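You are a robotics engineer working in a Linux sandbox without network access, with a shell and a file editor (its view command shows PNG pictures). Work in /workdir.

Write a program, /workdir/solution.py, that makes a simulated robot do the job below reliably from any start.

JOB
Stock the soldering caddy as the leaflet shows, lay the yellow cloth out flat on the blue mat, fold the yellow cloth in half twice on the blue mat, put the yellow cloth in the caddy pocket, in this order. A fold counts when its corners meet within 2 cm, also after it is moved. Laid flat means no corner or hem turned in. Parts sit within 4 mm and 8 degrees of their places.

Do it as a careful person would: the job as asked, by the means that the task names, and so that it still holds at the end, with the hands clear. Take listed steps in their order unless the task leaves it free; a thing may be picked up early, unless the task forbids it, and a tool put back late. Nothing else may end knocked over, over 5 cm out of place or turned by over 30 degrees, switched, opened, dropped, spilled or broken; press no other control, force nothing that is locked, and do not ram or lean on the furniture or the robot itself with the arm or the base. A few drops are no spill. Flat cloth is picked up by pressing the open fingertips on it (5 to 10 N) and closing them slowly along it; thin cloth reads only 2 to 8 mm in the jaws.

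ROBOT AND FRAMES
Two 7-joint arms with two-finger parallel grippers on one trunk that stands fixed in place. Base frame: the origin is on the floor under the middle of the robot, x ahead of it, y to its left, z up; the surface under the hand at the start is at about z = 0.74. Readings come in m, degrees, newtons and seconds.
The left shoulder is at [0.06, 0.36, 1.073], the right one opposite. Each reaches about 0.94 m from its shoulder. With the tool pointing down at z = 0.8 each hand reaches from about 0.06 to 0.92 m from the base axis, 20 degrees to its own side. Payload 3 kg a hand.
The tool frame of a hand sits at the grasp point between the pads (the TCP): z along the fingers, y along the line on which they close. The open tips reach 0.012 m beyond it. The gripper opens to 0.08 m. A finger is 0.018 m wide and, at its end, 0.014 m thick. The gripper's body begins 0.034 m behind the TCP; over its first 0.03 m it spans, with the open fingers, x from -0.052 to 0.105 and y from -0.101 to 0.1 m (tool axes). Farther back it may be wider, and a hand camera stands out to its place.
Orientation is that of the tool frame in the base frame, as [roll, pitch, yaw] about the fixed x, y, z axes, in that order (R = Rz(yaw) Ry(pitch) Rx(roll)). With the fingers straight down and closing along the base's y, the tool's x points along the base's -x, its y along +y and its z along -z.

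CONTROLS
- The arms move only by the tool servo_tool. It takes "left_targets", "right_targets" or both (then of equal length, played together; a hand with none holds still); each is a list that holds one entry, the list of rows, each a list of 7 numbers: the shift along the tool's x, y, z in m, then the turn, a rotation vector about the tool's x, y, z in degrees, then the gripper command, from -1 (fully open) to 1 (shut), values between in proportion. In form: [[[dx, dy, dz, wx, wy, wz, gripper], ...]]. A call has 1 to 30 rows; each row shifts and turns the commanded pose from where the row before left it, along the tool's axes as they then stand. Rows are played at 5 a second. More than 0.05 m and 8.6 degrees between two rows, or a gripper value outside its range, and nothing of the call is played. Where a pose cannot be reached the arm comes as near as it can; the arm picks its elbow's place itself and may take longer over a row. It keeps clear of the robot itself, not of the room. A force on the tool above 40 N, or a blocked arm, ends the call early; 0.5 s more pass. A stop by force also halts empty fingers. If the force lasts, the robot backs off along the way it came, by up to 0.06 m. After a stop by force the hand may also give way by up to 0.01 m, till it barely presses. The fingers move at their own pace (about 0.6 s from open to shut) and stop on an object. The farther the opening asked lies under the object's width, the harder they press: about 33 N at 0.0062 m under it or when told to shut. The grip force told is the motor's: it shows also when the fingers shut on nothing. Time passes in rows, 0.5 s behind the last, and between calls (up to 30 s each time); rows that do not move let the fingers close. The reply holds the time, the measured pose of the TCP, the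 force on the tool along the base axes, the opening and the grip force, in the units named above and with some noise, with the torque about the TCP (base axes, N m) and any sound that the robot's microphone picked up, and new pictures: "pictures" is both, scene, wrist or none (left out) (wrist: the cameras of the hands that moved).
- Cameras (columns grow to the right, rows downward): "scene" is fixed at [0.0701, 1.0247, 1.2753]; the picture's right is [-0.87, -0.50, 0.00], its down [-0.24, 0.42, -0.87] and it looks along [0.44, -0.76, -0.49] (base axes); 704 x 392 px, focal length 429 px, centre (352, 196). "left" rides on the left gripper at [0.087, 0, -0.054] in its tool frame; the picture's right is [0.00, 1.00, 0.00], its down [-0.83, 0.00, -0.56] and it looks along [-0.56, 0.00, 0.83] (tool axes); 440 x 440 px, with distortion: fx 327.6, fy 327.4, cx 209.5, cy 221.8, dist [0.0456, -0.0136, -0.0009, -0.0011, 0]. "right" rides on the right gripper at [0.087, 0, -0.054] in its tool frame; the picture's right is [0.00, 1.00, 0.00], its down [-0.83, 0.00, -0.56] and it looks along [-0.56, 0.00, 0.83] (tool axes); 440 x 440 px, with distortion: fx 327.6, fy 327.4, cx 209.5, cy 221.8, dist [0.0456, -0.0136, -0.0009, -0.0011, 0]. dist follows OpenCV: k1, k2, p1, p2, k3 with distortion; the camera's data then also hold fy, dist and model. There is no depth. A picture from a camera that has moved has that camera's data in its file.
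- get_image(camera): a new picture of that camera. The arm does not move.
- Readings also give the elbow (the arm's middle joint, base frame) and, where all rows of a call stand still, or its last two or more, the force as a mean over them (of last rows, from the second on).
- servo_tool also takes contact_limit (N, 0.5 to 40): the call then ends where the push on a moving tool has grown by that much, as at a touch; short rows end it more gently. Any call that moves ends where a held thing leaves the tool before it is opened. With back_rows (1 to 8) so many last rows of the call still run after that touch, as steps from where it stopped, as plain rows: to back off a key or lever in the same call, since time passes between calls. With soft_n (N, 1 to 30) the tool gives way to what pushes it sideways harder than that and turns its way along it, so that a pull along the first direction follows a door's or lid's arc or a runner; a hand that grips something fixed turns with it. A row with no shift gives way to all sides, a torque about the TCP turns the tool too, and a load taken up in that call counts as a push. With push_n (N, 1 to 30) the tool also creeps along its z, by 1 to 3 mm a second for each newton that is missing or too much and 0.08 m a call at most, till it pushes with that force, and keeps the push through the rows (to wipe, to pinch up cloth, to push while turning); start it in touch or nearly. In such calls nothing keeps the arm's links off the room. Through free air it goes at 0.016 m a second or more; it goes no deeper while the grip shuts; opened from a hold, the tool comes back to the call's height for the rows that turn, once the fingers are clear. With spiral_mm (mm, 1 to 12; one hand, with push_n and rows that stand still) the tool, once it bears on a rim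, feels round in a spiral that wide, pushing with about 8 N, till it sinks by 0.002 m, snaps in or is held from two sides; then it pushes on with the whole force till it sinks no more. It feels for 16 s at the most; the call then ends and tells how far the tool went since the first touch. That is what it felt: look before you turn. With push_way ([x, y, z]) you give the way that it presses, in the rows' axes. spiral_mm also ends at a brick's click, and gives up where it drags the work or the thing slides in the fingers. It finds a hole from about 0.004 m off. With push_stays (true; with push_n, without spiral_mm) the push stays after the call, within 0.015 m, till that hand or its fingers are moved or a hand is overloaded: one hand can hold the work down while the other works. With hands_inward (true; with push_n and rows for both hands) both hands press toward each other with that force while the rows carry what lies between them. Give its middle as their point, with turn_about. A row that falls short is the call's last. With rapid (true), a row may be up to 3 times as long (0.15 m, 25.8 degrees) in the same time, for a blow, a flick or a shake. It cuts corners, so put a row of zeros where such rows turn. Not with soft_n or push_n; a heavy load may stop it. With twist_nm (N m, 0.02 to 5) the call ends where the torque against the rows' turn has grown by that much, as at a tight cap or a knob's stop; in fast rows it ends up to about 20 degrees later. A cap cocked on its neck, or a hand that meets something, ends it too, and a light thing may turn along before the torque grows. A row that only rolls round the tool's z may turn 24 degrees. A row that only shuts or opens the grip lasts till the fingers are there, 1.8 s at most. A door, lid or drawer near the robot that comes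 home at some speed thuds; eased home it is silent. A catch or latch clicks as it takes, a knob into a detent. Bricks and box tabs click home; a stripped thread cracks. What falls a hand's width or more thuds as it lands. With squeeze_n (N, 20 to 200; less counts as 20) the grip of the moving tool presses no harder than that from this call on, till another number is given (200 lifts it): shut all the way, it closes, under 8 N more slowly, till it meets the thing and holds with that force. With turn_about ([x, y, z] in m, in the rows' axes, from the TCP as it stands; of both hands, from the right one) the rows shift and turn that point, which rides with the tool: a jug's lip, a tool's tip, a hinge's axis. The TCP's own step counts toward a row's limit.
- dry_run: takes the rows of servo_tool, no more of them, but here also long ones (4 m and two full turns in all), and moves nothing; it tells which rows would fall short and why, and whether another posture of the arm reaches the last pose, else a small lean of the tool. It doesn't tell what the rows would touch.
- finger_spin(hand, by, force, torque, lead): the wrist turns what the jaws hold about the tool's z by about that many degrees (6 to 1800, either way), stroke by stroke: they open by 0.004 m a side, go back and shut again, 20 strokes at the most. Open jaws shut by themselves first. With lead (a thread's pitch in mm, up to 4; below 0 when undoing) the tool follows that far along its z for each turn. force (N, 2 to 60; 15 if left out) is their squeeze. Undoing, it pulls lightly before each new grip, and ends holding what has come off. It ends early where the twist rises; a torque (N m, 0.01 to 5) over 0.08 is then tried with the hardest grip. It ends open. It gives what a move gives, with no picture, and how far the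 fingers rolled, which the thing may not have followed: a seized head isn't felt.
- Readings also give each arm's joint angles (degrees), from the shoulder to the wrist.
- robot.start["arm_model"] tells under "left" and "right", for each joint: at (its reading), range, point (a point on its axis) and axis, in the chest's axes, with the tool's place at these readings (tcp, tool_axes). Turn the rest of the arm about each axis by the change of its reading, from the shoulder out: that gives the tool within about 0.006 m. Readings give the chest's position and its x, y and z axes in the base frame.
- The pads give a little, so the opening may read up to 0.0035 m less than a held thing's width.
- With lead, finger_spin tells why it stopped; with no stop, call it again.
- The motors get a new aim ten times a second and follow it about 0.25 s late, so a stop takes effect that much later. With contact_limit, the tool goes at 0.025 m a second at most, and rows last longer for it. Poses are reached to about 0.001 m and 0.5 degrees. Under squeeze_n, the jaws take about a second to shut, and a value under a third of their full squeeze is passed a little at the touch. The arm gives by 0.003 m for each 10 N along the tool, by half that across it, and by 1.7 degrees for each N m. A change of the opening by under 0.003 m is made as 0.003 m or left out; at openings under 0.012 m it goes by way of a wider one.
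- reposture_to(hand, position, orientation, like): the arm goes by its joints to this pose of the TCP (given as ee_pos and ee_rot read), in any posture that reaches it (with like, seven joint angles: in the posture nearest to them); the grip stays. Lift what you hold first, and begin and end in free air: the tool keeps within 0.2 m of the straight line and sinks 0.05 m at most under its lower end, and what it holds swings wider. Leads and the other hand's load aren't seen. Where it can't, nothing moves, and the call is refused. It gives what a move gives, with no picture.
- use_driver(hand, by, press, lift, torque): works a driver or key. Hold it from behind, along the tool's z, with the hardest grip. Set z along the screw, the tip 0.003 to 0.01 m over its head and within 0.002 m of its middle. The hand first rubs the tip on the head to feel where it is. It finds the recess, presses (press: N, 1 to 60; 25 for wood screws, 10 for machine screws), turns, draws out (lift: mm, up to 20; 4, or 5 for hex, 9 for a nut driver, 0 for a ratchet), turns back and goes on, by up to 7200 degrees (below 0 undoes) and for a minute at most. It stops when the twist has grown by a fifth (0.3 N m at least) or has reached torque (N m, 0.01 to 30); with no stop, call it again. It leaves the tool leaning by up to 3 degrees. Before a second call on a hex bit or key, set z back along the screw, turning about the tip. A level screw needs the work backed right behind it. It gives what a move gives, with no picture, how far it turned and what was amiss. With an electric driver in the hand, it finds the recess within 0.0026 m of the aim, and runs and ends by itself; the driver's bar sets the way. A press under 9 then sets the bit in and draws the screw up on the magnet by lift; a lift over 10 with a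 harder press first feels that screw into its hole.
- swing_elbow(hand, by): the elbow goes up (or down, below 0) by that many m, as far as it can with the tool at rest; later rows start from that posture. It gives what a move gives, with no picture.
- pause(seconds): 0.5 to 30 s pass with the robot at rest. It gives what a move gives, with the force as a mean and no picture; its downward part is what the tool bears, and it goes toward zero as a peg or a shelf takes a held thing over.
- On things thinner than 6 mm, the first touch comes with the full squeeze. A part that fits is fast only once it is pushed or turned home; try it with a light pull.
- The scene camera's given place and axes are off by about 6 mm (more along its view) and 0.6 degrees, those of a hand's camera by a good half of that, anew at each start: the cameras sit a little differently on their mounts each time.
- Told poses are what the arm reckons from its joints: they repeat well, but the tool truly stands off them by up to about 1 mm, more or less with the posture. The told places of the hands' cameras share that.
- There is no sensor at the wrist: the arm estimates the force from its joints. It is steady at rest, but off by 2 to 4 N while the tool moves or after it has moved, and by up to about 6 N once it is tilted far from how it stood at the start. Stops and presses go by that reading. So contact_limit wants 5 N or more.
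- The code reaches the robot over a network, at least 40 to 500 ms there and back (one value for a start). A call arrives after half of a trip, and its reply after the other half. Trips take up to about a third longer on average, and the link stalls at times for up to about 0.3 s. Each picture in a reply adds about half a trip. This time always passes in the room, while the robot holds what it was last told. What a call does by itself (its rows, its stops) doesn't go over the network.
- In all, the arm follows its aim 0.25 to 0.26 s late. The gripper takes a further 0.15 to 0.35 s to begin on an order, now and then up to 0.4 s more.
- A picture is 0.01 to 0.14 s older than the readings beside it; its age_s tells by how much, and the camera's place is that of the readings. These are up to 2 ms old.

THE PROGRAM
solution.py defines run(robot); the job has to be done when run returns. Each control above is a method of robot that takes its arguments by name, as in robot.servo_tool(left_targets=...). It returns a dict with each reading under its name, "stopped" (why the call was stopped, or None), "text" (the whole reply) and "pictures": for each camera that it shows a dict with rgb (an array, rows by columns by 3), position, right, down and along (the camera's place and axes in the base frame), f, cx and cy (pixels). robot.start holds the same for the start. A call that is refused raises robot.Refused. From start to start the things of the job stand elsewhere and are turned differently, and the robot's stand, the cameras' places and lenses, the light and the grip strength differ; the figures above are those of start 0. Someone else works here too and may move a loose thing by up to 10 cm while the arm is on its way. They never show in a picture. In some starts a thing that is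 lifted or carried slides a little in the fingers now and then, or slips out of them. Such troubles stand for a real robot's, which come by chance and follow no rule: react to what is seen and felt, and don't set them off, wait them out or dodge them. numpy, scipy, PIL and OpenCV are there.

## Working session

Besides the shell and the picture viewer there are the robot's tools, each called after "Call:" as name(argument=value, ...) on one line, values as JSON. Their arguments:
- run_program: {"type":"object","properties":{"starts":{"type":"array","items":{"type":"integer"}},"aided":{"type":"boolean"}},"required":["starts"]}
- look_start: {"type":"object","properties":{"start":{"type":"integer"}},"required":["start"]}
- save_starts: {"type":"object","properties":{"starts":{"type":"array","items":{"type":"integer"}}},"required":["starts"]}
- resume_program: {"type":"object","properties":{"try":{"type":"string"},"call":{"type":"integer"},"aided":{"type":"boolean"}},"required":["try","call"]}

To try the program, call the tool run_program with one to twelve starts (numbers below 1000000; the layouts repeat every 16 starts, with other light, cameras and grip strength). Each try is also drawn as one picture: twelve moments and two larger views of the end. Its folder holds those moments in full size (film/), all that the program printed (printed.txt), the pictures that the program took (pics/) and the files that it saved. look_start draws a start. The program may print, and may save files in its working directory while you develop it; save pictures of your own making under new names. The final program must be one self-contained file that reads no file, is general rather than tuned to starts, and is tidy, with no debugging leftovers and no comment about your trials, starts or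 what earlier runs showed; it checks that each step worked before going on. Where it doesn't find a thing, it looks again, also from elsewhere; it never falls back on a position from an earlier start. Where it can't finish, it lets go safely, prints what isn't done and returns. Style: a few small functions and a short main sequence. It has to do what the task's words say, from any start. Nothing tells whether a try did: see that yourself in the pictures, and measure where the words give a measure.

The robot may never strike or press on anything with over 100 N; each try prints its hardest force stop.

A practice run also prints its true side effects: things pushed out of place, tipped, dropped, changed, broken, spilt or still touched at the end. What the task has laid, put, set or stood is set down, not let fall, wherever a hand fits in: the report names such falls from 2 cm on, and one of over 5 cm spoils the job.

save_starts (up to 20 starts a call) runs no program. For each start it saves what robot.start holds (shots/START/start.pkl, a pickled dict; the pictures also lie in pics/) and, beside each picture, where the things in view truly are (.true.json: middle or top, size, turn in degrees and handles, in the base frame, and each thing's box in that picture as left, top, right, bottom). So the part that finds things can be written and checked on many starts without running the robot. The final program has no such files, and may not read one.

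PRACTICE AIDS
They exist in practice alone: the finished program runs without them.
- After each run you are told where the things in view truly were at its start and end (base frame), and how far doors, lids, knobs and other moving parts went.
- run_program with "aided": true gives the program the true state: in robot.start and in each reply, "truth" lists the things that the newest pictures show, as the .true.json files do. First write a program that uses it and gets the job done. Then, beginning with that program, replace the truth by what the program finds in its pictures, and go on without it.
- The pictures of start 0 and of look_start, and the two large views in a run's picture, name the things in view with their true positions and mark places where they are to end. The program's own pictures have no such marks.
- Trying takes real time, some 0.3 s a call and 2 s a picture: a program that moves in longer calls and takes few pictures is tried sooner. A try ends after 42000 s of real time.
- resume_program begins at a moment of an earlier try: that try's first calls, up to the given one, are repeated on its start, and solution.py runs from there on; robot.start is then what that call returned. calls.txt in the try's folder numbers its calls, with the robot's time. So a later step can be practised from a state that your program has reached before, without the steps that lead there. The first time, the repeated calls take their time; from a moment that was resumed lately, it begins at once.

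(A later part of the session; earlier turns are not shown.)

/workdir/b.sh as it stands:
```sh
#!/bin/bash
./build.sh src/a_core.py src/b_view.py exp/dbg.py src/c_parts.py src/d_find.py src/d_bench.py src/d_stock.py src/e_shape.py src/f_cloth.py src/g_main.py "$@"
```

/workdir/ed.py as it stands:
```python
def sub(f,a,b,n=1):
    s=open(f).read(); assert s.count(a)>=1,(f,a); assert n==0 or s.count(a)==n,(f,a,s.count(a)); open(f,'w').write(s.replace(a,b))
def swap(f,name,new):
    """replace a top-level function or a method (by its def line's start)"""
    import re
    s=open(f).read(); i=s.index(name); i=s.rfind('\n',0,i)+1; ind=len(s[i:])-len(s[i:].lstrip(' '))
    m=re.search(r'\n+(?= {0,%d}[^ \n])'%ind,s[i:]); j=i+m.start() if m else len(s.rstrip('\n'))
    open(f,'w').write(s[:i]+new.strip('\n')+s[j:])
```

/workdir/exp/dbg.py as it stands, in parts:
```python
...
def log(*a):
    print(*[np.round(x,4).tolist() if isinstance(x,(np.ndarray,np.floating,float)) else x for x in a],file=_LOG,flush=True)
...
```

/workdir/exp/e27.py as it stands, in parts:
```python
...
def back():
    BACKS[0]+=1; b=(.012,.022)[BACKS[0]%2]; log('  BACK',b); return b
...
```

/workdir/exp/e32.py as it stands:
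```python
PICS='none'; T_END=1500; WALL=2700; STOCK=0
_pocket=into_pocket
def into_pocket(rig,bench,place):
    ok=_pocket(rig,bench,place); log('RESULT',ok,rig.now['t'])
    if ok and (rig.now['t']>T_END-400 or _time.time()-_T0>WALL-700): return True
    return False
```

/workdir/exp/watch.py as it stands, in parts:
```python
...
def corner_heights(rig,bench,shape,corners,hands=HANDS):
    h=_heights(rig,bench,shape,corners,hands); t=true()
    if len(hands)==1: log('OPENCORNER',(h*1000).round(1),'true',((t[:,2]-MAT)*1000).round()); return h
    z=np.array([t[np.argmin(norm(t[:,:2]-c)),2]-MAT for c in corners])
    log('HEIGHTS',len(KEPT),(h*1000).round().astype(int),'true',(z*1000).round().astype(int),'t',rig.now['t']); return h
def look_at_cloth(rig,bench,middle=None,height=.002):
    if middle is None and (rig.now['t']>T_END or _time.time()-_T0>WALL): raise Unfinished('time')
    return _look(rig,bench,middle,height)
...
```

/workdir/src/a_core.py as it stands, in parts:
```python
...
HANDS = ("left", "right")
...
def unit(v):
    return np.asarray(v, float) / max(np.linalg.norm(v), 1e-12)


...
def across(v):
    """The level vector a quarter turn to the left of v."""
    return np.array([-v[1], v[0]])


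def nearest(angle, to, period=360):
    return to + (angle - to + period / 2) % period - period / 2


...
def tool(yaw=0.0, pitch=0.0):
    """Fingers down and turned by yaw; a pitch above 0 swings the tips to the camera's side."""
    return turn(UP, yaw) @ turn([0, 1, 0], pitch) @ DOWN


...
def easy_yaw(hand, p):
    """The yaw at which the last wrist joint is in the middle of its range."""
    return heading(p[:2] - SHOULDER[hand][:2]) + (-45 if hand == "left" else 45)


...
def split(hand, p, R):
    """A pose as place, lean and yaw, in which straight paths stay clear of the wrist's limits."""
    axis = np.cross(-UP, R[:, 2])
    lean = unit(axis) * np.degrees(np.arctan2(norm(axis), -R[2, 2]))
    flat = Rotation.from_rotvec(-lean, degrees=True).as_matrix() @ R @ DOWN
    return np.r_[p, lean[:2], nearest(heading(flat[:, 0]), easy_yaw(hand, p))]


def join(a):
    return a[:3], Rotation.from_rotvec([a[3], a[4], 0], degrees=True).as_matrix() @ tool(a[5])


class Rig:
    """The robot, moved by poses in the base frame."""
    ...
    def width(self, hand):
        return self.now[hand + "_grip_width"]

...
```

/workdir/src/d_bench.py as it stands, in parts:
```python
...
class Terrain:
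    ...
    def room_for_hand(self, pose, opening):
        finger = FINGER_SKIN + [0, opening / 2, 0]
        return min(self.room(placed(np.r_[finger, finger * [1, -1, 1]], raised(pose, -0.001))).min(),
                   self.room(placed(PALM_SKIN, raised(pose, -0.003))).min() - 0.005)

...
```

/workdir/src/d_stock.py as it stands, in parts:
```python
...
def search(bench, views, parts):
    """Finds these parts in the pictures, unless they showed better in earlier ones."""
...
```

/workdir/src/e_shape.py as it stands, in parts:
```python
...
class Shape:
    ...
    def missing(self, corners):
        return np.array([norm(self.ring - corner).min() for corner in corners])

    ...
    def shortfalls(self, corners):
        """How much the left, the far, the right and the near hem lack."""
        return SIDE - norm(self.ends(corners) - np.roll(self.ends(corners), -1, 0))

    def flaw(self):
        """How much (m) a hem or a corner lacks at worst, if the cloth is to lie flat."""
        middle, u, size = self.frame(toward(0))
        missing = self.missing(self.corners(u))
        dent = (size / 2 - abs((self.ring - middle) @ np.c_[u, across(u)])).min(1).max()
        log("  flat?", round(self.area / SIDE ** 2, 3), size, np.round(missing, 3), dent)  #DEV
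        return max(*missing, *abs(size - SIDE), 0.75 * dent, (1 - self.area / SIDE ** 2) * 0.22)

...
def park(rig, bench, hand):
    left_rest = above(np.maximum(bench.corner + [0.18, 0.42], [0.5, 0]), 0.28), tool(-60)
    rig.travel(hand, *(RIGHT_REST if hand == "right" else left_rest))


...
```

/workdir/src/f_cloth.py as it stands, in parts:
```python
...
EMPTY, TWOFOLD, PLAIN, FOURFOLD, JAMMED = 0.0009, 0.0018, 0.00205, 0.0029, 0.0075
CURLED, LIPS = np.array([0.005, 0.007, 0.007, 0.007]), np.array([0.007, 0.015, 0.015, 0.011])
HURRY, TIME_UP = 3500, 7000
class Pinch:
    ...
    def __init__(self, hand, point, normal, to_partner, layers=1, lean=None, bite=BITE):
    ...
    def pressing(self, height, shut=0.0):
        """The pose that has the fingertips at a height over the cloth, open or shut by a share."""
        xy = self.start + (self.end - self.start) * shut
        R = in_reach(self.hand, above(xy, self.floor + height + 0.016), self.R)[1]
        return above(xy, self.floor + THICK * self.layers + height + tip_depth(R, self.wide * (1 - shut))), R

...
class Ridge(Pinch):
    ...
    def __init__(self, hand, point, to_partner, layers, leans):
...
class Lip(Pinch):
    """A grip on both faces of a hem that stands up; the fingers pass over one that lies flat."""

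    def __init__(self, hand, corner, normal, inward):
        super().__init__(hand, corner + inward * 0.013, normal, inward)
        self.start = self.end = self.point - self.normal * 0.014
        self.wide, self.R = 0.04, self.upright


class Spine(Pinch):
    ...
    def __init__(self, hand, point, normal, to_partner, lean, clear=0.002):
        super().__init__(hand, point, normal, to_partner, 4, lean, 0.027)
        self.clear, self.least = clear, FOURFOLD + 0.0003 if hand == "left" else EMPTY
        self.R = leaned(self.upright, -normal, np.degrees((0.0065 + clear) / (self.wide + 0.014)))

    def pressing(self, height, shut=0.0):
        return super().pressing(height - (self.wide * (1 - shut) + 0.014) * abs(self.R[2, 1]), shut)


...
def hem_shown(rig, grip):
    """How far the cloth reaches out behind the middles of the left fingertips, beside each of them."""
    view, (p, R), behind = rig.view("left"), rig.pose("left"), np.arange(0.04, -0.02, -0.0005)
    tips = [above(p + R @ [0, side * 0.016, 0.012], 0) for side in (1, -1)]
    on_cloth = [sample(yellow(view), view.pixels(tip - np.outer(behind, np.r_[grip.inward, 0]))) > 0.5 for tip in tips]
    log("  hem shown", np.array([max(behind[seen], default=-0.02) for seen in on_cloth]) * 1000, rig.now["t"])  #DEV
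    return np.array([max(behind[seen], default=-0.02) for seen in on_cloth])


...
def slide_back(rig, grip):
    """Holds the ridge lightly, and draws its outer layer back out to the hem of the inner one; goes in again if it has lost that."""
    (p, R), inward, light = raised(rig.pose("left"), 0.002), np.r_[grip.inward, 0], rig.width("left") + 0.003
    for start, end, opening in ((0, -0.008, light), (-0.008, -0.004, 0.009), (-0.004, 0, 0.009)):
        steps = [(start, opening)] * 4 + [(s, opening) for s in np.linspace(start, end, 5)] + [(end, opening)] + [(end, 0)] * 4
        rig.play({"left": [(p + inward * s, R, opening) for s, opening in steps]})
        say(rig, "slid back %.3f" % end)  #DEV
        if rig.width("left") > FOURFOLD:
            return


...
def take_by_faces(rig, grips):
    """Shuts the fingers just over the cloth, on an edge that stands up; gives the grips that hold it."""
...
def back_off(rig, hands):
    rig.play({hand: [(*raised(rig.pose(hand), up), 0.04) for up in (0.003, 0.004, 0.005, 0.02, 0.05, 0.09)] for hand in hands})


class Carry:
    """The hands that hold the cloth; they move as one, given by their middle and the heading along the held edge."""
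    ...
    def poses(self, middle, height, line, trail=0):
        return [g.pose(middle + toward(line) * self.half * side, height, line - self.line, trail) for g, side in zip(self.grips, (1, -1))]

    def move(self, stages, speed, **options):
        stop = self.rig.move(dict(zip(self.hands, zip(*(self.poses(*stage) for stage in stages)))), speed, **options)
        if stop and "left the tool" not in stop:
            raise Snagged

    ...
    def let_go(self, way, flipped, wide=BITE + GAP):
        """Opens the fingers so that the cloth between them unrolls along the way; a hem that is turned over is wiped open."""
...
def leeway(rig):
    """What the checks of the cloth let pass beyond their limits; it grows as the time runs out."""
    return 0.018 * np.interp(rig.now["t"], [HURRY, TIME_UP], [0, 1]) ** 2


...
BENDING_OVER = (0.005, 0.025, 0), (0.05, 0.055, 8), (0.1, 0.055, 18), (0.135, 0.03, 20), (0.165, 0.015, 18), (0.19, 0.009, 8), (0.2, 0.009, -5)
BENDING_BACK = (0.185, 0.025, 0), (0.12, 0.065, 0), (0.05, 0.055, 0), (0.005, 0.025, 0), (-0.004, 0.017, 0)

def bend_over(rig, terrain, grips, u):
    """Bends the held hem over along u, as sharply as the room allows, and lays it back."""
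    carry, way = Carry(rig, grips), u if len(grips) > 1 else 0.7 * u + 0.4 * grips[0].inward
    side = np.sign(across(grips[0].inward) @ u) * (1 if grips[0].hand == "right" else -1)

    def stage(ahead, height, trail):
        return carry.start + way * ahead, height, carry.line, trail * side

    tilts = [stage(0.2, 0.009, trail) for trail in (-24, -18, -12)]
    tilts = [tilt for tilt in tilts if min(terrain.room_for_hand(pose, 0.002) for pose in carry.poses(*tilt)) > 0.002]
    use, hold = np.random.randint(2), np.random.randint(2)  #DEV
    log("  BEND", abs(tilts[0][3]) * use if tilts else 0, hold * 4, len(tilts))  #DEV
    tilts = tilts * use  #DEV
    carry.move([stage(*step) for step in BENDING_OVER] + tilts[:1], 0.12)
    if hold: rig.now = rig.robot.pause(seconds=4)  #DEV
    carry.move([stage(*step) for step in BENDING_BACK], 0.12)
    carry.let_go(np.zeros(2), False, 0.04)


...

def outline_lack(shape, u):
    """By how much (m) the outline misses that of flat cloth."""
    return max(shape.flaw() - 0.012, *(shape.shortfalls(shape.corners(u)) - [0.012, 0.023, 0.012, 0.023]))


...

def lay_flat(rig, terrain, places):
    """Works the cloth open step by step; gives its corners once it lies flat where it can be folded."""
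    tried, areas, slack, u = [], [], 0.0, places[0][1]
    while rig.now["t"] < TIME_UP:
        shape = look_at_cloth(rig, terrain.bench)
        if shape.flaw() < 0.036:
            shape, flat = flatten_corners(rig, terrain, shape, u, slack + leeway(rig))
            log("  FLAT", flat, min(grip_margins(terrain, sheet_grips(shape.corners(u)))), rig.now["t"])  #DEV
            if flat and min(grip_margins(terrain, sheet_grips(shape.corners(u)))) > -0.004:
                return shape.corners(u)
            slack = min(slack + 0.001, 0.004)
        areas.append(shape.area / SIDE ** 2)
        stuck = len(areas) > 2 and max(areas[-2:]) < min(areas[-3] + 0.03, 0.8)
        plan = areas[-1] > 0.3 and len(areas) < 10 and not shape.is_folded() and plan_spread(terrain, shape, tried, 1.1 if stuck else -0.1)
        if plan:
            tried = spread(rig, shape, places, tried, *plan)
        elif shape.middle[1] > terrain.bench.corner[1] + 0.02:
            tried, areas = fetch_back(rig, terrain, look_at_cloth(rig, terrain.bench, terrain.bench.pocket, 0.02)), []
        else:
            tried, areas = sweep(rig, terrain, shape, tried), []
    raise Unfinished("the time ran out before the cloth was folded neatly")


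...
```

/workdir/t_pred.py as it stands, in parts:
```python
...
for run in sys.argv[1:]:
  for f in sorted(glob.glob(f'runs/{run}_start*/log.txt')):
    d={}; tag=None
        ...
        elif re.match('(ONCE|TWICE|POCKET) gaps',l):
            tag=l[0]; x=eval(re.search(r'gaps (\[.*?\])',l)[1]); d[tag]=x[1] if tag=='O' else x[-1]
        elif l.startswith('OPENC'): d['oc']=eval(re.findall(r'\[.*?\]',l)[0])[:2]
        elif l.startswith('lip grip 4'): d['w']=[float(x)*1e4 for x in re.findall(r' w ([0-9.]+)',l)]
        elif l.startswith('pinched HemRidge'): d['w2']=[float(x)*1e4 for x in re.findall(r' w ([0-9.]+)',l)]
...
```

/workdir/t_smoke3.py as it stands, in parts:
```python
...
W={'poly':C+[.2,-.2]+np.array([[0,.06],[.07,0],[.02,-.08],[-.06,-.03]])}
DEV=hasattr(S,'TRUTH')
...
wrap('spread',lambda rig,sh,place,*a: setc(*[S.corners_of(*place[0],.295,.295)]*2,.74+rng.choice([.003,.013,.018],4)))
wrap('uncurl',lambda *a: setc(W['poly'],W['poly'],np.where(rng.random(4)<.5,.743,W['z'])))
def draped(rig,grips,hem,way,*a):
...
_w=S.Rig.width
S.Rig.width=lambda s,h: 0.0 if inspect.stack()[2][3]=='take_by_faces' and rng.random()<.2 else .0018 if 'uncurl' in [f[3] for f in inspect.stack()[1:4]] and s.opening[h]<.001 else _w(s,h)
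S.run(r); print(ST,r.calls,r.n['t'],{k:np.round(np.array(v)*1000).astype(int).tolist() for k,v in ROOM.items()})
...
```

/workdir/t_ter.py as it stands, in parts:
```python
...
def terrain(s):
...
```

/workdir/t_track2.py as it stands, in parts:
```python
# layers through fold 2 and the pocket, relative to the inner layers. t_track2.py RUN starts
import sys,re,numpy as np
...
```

```bash
cd /workdir && cat > t_sb.py <<'E'
import sys,re,glob,numpy as np,subprocess
rows=[]
for run in sys.argv[1:]:
  for f in sorted(glob.glob(f'runs/{run}_start*/log.txt')):
    V=[[eval(x) for x in re.findall(r'\[.*?\]',l)] for l in subprocess.run(['python3','t_track2.py',run,f[14:17]],capture_output=True,text=True).stdout.split('\n') if 'draped' in l]
    L=open(f).read().split('\n'); k=0; on=False
    for i,l in enumerate(L):
        if l.startswith('ONCE gaps'): shown=[]; back=[]; on=True; O=eval(re.search(r'gaps (\[.*?\])',l)[1])[:2]
        elif l.startswith('  hem shown'): shown.append(np.mean(eval(re.search(r'\[.*?\]',l)[0])))
        elif l.startswith('slid back'): back.append((l.split()[2][-1],int(float(re.findall(r' w ([0-9.]+)',l)[0])*1e4)))
        elif l.startswith('state'): on=False
        elif l.startswith('draped') and on and k<len(V):
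            v=V[k][1]; k+=1; rows.append(((v[0]+v[3])/2,'%s O%s shown %s back %s v %s'%(f[6:8]+f[14:17],O,np.round(shown).astype(int),' '.join('%s:%d'%b for b in back),v)))
for r in sorted(rows): print(r[1].replace(', ',','))
E
python3 t_sb.py 052 053; for f in runs/05[23]_start*/log.txt; do grep -E "^lip grip 4|^POCKET gaps|^state" $f | sed -E 's/^lip grip 4.* w 0\.0*([0-9]+) \|.* w 0\.0*([0-9]*).*/\1,\2/; s/^POCKET gaps \[.*, ([0-9]+)\] xy.*/P\1/; s/^state.*/|/' | uniq | tr '\n' ' '; done | tr -s '| ' 
```

```text
53818 O[2,8] shown [-1  9 13] back 8:27 4:36 v [-16,0,0,-16]
53816 O[3,5] shown [-1  9 12] back 8:45 v [-12,2,-2,-17]
52813 O[4,14] shown [-2  8 12] back 8:44 v [-16,0,0,-12]
52805 O[5,10] shown [-2  8 12] back 8:31 v [-7,-8,8,-20]
52805 O[5,8] shown [-3  6 13] back 8:42 v [-12,-2,2,-15]
53827 O[10,11] shown [ 0  9 14] back 8:27 4:31 v [-9,3,-3,-18]
52810 O[9,10] shown [-1  9 13] back 8:32 v [-9,2,-2,-14]
52801 O[11,19] shown [-2  8 13] back 8:21 4:33 v [-14,6,-6,-8]
53822 O[6,10] shown [-2  9 12] back 8:47 v [-8,-2,2,-14]
52814 O[15,18] shown [ 0 10 12] back 8:34 v [-5,-3,3,-15]
52806 O[5,5] shown [ 0 11] back 8:32 v [-7,-4,4,-10]
52814 O[12,13] shown [ 0  9 13] back 8:38 v [-12,3,-3,-4]
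53816 O[4,13] shown [-2  7 13] back 8:32 v [-9,5,-5,-7]
52813 O[6,14] shown [-1  9 13] back 8:40 v [-6,-1,1,-7]
53818 O[5,19] shown [-2  8 12] back 8:36 v [-8,0,0,-5]
53820 O[2,5] shown [-1  9 12] back 8:38 v [-2,6,-6,-11]
53821 O[7,10] shown [ 0 10 12] back 8:35 v [-5,2,-2,-8]
52810 O[11,11] shown [-2  8 12] back 8:34 v [-5,-5,5,-6]
52811 O[19,19] shown [-2  8 12] back 8:34 v [-2,-5,5,-9]
53824 O[9,9] shown [-1  9 13] back 8:32 v [-7,3,-3,-4]
52805 O[9,13] shown [-3  0 10 12] back 8:28 4:30 v [-5,2,-2,-5]
53831 O[4,11] shown [-2  9 13] back 8:33 v [-8,6,-6,-2]
52803 O[7,12] shown [ 0 10 12] back 8:38 v [-6,5,-5,-3]
52805 O[3,14] shown [-4  0 10 12] back 8:39 v [-7,10,-10,-2]
52809 O[15,16] shown [-2  7 14] back 8:40 v [-12,7,-7,3]
53828 O[4,5] shown [-2  8 14] back 8:40 v [-4,0,0,-5]
52810 O[2,15] shown [-2  8 12] back 8:34 v [-3,-1,1,-5]
53824 O[4,10] shown [-1  9 14] back 8:27 4:35 v [-5,-1,1,-3]
53820 O[13,16] shown [-2  8 12] back 8:30 v [-8,4,-4,1]
52801 O[4,7] shown [-2  8 13] back 8:34 v [-2,5,-5,-4]
52802 O[12,12] shown [-3  7 13] back 8:41 v [-5,8,-8,-1]
53827 O[3,5] shown [ 1 11] back 8:34 v [-4,2,-2,-2]
52807 O[5,15] shown [ 1 11] back 8:37 v [-2,3,-3,-1]
52807 O[6,7] shown [-1 10 12] back 8:34 v [1,1,-1,-3]
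52814 O[3,7] shown [-1  9 12] back 8:41 v [1,0,0,-3]
53825 O[3,12] shown [ 0  9 13] back 8:38 v [4,7,-7,-6]
52806 O[13,15] shown [-1  9 13] back 8:40 v [-2,-5,5,1]
52802 O[11,12] shown [-1  8 12] back 8:26 4:34 v [-3,5,-5,7]
52803 O[5,11] shown [ 0  8 13] back 8:35 v [13,13,-13,-6]
52802 O[6,14] shown [-1 10 12] back 8:38 v [22,15,-15,-14]
53831 O[4,23] shown [-1  9 13] back 8:33 v [6,10,-10,5]
52801 O[4,6] shown [-2  8 12] back 8:33 v [2,1,-1,10]
53817 O[5,13] shown [ 0 10 13] back 8:36 v [13,5,-5,1]
53822 O[6,8] shown [-2  7 12] back 8:78 v [39,-18,18,41]
| | 3,42 3,52 41,52 P15 | 27,33 42,41 P24 | 43,34 P20 | | 49,46 P17 | 27,27 51,27 P18 | 51,36 P17 | 63,3 P14 | 36,25 P21 | | 41,31 P9 | | | 46,38 P15 | 38,29 P17 | 4,32 P18 | | 61,37 P14 | 46,34 P16 | | 43,65 P19 | 46,36 P24 | 48,29 P20 | 35,25 P22 | 4,25 P16 | 4,31 P23 | | 43,35 P13 | 43,31 P14 | 38,23 P15 | | | 66,42 P16 | | 38,32 P18 | 57,27 P19 | | | 41,27 P21 | | 43,31 P11 | | 33,3 P16 | 5,5 P10 
```

```bash
cd /workdir && cp src/f_cloth.py src/f_cloth_053.py && cat > /tmp/e.py <<'E'
from ed import *
f='src/f_cloth.py'
sub(f,"np.array([0.005, 0.007, 0.007, 0.007]), np.array([0.007, 0.015, 0.015, 0.011])","np.array([0.005, 0.007, 0.007, 0.007]), np.array([0.0068, 0.0128, 0.0128, 0.0113])")
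sub(f,'''    def __init__(self, hand, corner, normal, inward):
        super().__init__(hand, corner + inward * 0.013, normal, inward)
        self.start = self.end = self.point - self.normal * 0.014
        self.wide, self.R = 0.04, self.upright
''','''    def __init__(self, corners, index, side_hem):
        hand, corner = HANDS[index // 2], corners[index]
        inward = unit(corners[index ^ 1 if side_hem else 3 - index] - corner)
        normal = across(inward) * np.sign(across(inward) @ (corner - corners.mean(0)))
        super().__init__(hand, corner + inward * 0.013, normal, inward)
        self.start = self.end = self.point - normal * 0.014
        self.R = self.upright = tool(self.yaw + 180 * (abs(nearest(self.yaw - easy_yaw(hand, corner), 0)) > 135))
        self.wide = 0.04
''')
sub(f,'FOURFOLD + 0.0003 if hand == "left" else EMPTY','FOURFOLD + (0.0003 if hand == "left" else -0.00015)')
sub(f,"((0, -0.008, light), (-0.008, -0.004, 0.009), (-0.004, 0, 0.009))","((0, -0.0095, light), (-0.0095, -0.005, 0.009), (-0.005, 0, 0.009))")
s=open(f).read()
a,b=s.index('def bend_over('),s.index('def lay_flat(')
new='''def bend_over(rig, terrain, grips):
    """Bends the held hem over the cloth as sharply as the room allows, keeps it so for a while, and lays it back."""
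    carry, u = Carry(rig, grips), -grips[0].normal
    way = u if len(grips) > 1 else 0.7 * u + 0.4 * grips[0].inward
    side = np.sign(across(grips[0].inward) @ u) * (1 if grips[0].hand == "right" else -1)

    def stage(ahead, height, trail):
        return carry.start + way * ahead, height, carry.line, trail * side

    bends = [stage(0.2, 0.009, trail) for trail in (-24, -18, -12, -5)]
    bend = next((b for b in bends if min(terrain.room_for_hand(pose, 0.002) for pose in carry.poses(*b)) > 0.002), bends[-1])
    log("  BEND", abs(bend[3]), 5, grips[0].sideways)  #DEV
    carry.move([stage(*step) for step in BENDING_OVER] + [bend] * 25 + [stage(*step) for step in BENDING_BACK], 0.12)
    carry.let_go(np.zeros(2), False, 0.04)


def uncurl(rig, terrain, grips):
    """Takes the ends of a hem by their faces and bends them the other way; gives the grips that found a plain hem standing up."""
    grips = [g for g in grips if terrain.room_for_hand(g.pressing(g.clear), g.wide) > 0.002]
    if all(g.hand == "right" for g in grips):
        park(rig, terrain.bench, "left")
    held = [g for g in take_by_faces(rig, grips) if rig.width(g.hand) < PLAIN] if grips else []
    for g in set(grips) - set(held):
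        back_off(rig, [g.hand])
        park(rig, terrain.bench, g.hand)
    if held:
        bend_over(rig, terrain, held)
    return held


def outline_lack(shape, u):
    """By how much (m) the outline misses that of flat cloth."""
    return max(shape.flaw() - 0.0125, *(shape.shortfalls(shape.corners(u)) - [0.0125, 0.023, 0.0125, 0.023]))


def flatten_corners(rig, terrain, shape, u):
    """Uncurls the corners that stand up, by the side hem where the other one gives no hold; gives the shape, and whether it lies flat."""
    shape, misses = look_at_cloth(rig, terrain.bench, shape.middle), np.zeros(4, int)
    for look in range(4):
        corners = shape.corners(u)
        heights = corner_heights(rig, terrain.bench, shape, corners)
        curled = (heights > (LIPS if look else CURLED) + leeway(rig)) & (shape.missing(corners) < 0.022) & (misses < 2)
        log("  gate", shape.flaw(), shape.shortfalls(corners), heights, look, misses)  #DEV
        if look == 3 or not curled.any():
            break
        groups = [[i for i in ends if curled[i] and not misses[i]] for ends in ([1, 2], [0, 3])]
        for group in filter(None, groups + [[i] for i in range(4) if curled[i] and misses[i]]):
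            grips = [Lip(corners, i, misses[i]) for i in group]
            for g, i in zip(grips, group): g.sideways = misses[i]  #DEV
            if misses[group[0]]: log("  SIDEWAYS", group)  #DEV
            held = uncurl(rig, terrain, grips)
            misses[group] += [g not in held for g in grips]
        shape = look_at_cloth(rig, terrain.bench, shape.middle)
        if outline_lack(shape, u) > leeway(rig) + 0.002:
            log("  hopeless", shape.flaw(), shape.shortfalls(shape.corners(u)))  #DEV
            break
    return shape, max(outline_lack(shape, u), *(heights - LIPS)) < leeway(rig)


'''
open(f,'w').write(s[:a]+new+s[b:])
sub(f,"shape, u, slack + leeway(rig))","shape, u)")
sub(f,"            slack = min(slack + 0.001, 0.004)\n","")
sub(f,"tried, areas, slack, u = [], [], 0.0, places[0][1]","tried, areas, u = [], [], places[0][1]")
E
PYTHONPATH=. python3 /tmp/e.py; ./b.sh exp/watch.py exp/e32.py; for s in 641 644 646 650; do python3 t_smoke3.py $s 2>&1 | grep -vE "HEIGHTS|gate|done" | cut -c1-500; grep -E "BEND|SIDEW" /tmp/off/log.txt | tr '\n' ' '; echo; done
```

```text
2117 solution.py
641 210 556.2 {'look_at_cloth': [53, 60, 12], 'sweep': [25, 312, 144], 'spread': [14, 142, 17], 'corner_heights': [168, 425, 128], 'uncurl': [8, 147, 54], 'pinch_up': [12, 78, 109], 'drape': [22, 88, 5], 'take_stack': [70, 60, 124], 'lay_in_pocket': [3, 60, 34], 'fetch_back': [25, 136, 32]}
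  BEND 24.0 5 0   BEND 24.0 5 0   BEND 24.0 5 0   BEND 24.0 5 0 
644 217 600.9 {'look_at_cloth': [2, 51, 8], 'sweep': [1, 213, 6], 'spread': [-6, 81, 8], 'corner_heights': [135, 359, 113], 'uncurl': [7, 109, 56], 'pinch_up': [28, 78, 81], 'drape': [-6, 88, 4], 'take_stack': [58, 52, 106], 'lay_in_pocket': [3, 53, 5], 'fetch_back': [25, 85, 80]}
  KEPT OFF [0.4359, -0.4071, 0.774] [-0.015, 0.0, 0.0045]
  KEPT OFF [0.4268, -0.4114, 0.759] [-0.03, 0.0, 0.009]
  KEPT OFF [0.6027, -0.1649, 0.7966] [-0.02, 0.0, 0.006]
  KEPT OFF [0.6172, -0.1763, 0.782] [-0.02, 0.0, 0.006]
  KEPT OFF [0.6075, -0.1804, 0.7811] [-0.005, 0.0, 0.0015]
  KEPT OFF [0.6178, -0.1846, 0.7743] [-0.005, 0.0, 0.0015]
  KEPT OFF [0.6384, -0.1929, 0.7605] [-0.005, 0.0, 0.0015]
  KEPT OFF [0.4359, -0.4071, 0.774] [-0.015, 0.0, 0.0045]
  KEPT OFF [0.4268, -0.4114, 0.759] [-0.03, 0.0, 0.009]
  KEPT OFF [0.6026, -0.165, 0.7966] [-0.02, 0.0, 0.006]
  KEPT OFF [0.6171, -0.1763, 0.782] [-0.02, 0.0, 0.006]
  KEPT OFF [0.6074, -0.1805, 0.7811] [-0.005, 0.0, 0.0015]
  KEPT OFF [0.6178, -0.1846, 0.7743] [-0.005, 0.0, 0.0015]
  KEPT OFF [0.6384, -0.1929, 0.7605] [-0.005, 0.0, 0.0015]
  BEND 24.0 5 0   BEND 24.0 5 0   BEND 24.0 5 0   BEND 24.0 5 0 
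646 245 653.7 {'look_at_cloth': [64, 61, 10], 'sweep': [25, 312, 160], 'spread': [56, 126, 4], 'corner_heights': [164, 302, 67], 'uncurl': [30, 118, 4], 'pinch_up': [28, 78, 33], 'drape': [10, 75, 5], 'take_stack': [86, 61, 52], 'lay_in_pocket': [3, 60, 43], 'fetch_back': [25, 123, 70]}
  BEND 24.0 5 0   BEND 24.0 5 0   BEND 24.0 5 0   BEND 24.0 5 0   BEND 24.0 5 0   BEND 24.0 5 0 
650 232 628.8 {'look_at_cloth': [89, 61, 12], 'sweep': [1, 196, 4], 'spread': [61, 122, 4], 'corner_heights': [153, 300, 69], 'uncurl': [18, 115, 7], 'pinch_up': [30, 78, 38], 'drape': [10, 79, 5], 'take_stack': [86, 61, 57], 'lay_in_pocket': [3, 60, 25], 'fetch_back': [25, 113, 108]}
  BEND 24.0 5 0   BEND 24.0 5 0   BEND 24.0 5 0   BEND 24.0 5 0   BEND 24.0 5 0 
```

```bash
cd /workdir && sed -i "s/rng.random()<.2 else .0018/rng.random()<float(os.environ.get('MISS',.2))*('uncurl'==inspect.stack()[3][3] or .3) else .0018/" t_smoke3.py; for s in 641 646 650 651; do MISS=.6 python3 t_smoke3.py $s 2>&1 | grep -vE "HEIGHTS|gate|done|KEPT" | grep -oE "'uncurl': [^]]*]|Error.*|File.*"; grep -E "BEND|SIDEW" /tmp/off/log.txt | tr '\n' ' '; echo; done
```

```text
'uncurl': [8, 147, 54]
  BEND 24.0 5 0   BEND 24.0 5 0   BEND 24.0 5 0   BEND 24.0 5 0 
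'uncurl': [30, 118, 4]
  BEND 24.0 5 0   BEND 24.0 5 0   BEND 24.0 5 0   BEND 24.0 5 0   BEND 24.0 5 0   BEND 24.0 5 0 
'uncurl': [18, 115, 7]
  BEND 24.0 5 0   BEND 24.0 5 0   BEND 24.0 5 0   BEND 24.0 5 0   BEND 24.0 5 0 
'uncurl': [1, 145, 23]
  BEND 24.0 5 0   BEND 24.0 5 0   BEND 24.0 5 0   BEND 24.0 5 0   BEND 24.0 5 0   BEND 24.0 5 0   BEND 24.0 5 0   BEND 24.0 5 0   BEND 24.0 5 0   BEND 24.0 5 0 
```

```bash
cd /workdir && python3 - <<'E'
s=open('t_smoke3.py').read()
i=s.index('S.Rig.width=lambda'); j=s.index('\n',i)
s=s[:i]+"""S.Rig.width=lambda s,h: .0018 if 'uncurl' in [f[3] for f in inspect.stack()[1:5]] and s.opening[h]<.001 else _w(s,h)
_t=S.take_by_faces
S.take_by_faces=lambda rig,grips: [g for g in _t(rig,grips) if rng.random()>(float(os.environ.get('MISS',.2)) if isinstance(g,S.Lip) else .1)]"""+s[j:]
s=s.replace("np.where(rng.random(4)<.5,.743,W['z'])","np.where(rng.random(4)<.3,.743,W['z'])")
open('t_smoke3.py','w').write(s)
E
for s in 641 646 650 651; do MISS=.5 python3 t_smoke3.py $s 2>&1 | grep -vE "HEIGHTS|gate|done|KEPT" | grep -oE "'uncurl': [^]]*]|Error.*|File.*"; grep -E "BEND|SIDEW" /tmp/off/log.txt | tr '\n' ' '; echo; done
```

```text
'uncurl': [8, 147, 54]
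  BEND 24.0 5 0   BEND 24.0 5 0   BEND 24.0 5 0   BEND 24.0 5 0   SIDEWAYS [2]   BEND 24.0 5 0   BEND 24.0 5 0   BEND 24.0 5 0   BEND 24.0 5 0   SIDEWAYS [3]   BEND 24.0 5 1 
'uncurl': [30, 119, 4]
  BEND 24.0 5 0   SIDEWAYS [2]   BEND 24.0 5 1   SIDEWAYS [2]   BEND 24.0 5 1   BEND 24.0 5 0   BEND 24.0 5 0   BEND 24.0 5 0   BEND 24.0 5 0   SIDEWAYS [2]   BEND 24.0 5 0   SIDEWAYS [3] 
'uncurl': [18, 115, 10]
  BEND 24.0 5 0 
'uncurl': [1, 145, 9]
  BEND 24.0 5 0   SIDEWAYS [0]   BEND 24.0 5 1   BEND 24.0 5 0   SIDEWAYS [0]   BEND 24.0 5 1   SIDEWAYS [0]   SIDEWAYS [3]   BEND 24.0 5 0   BEND 24.0 5 0 
```

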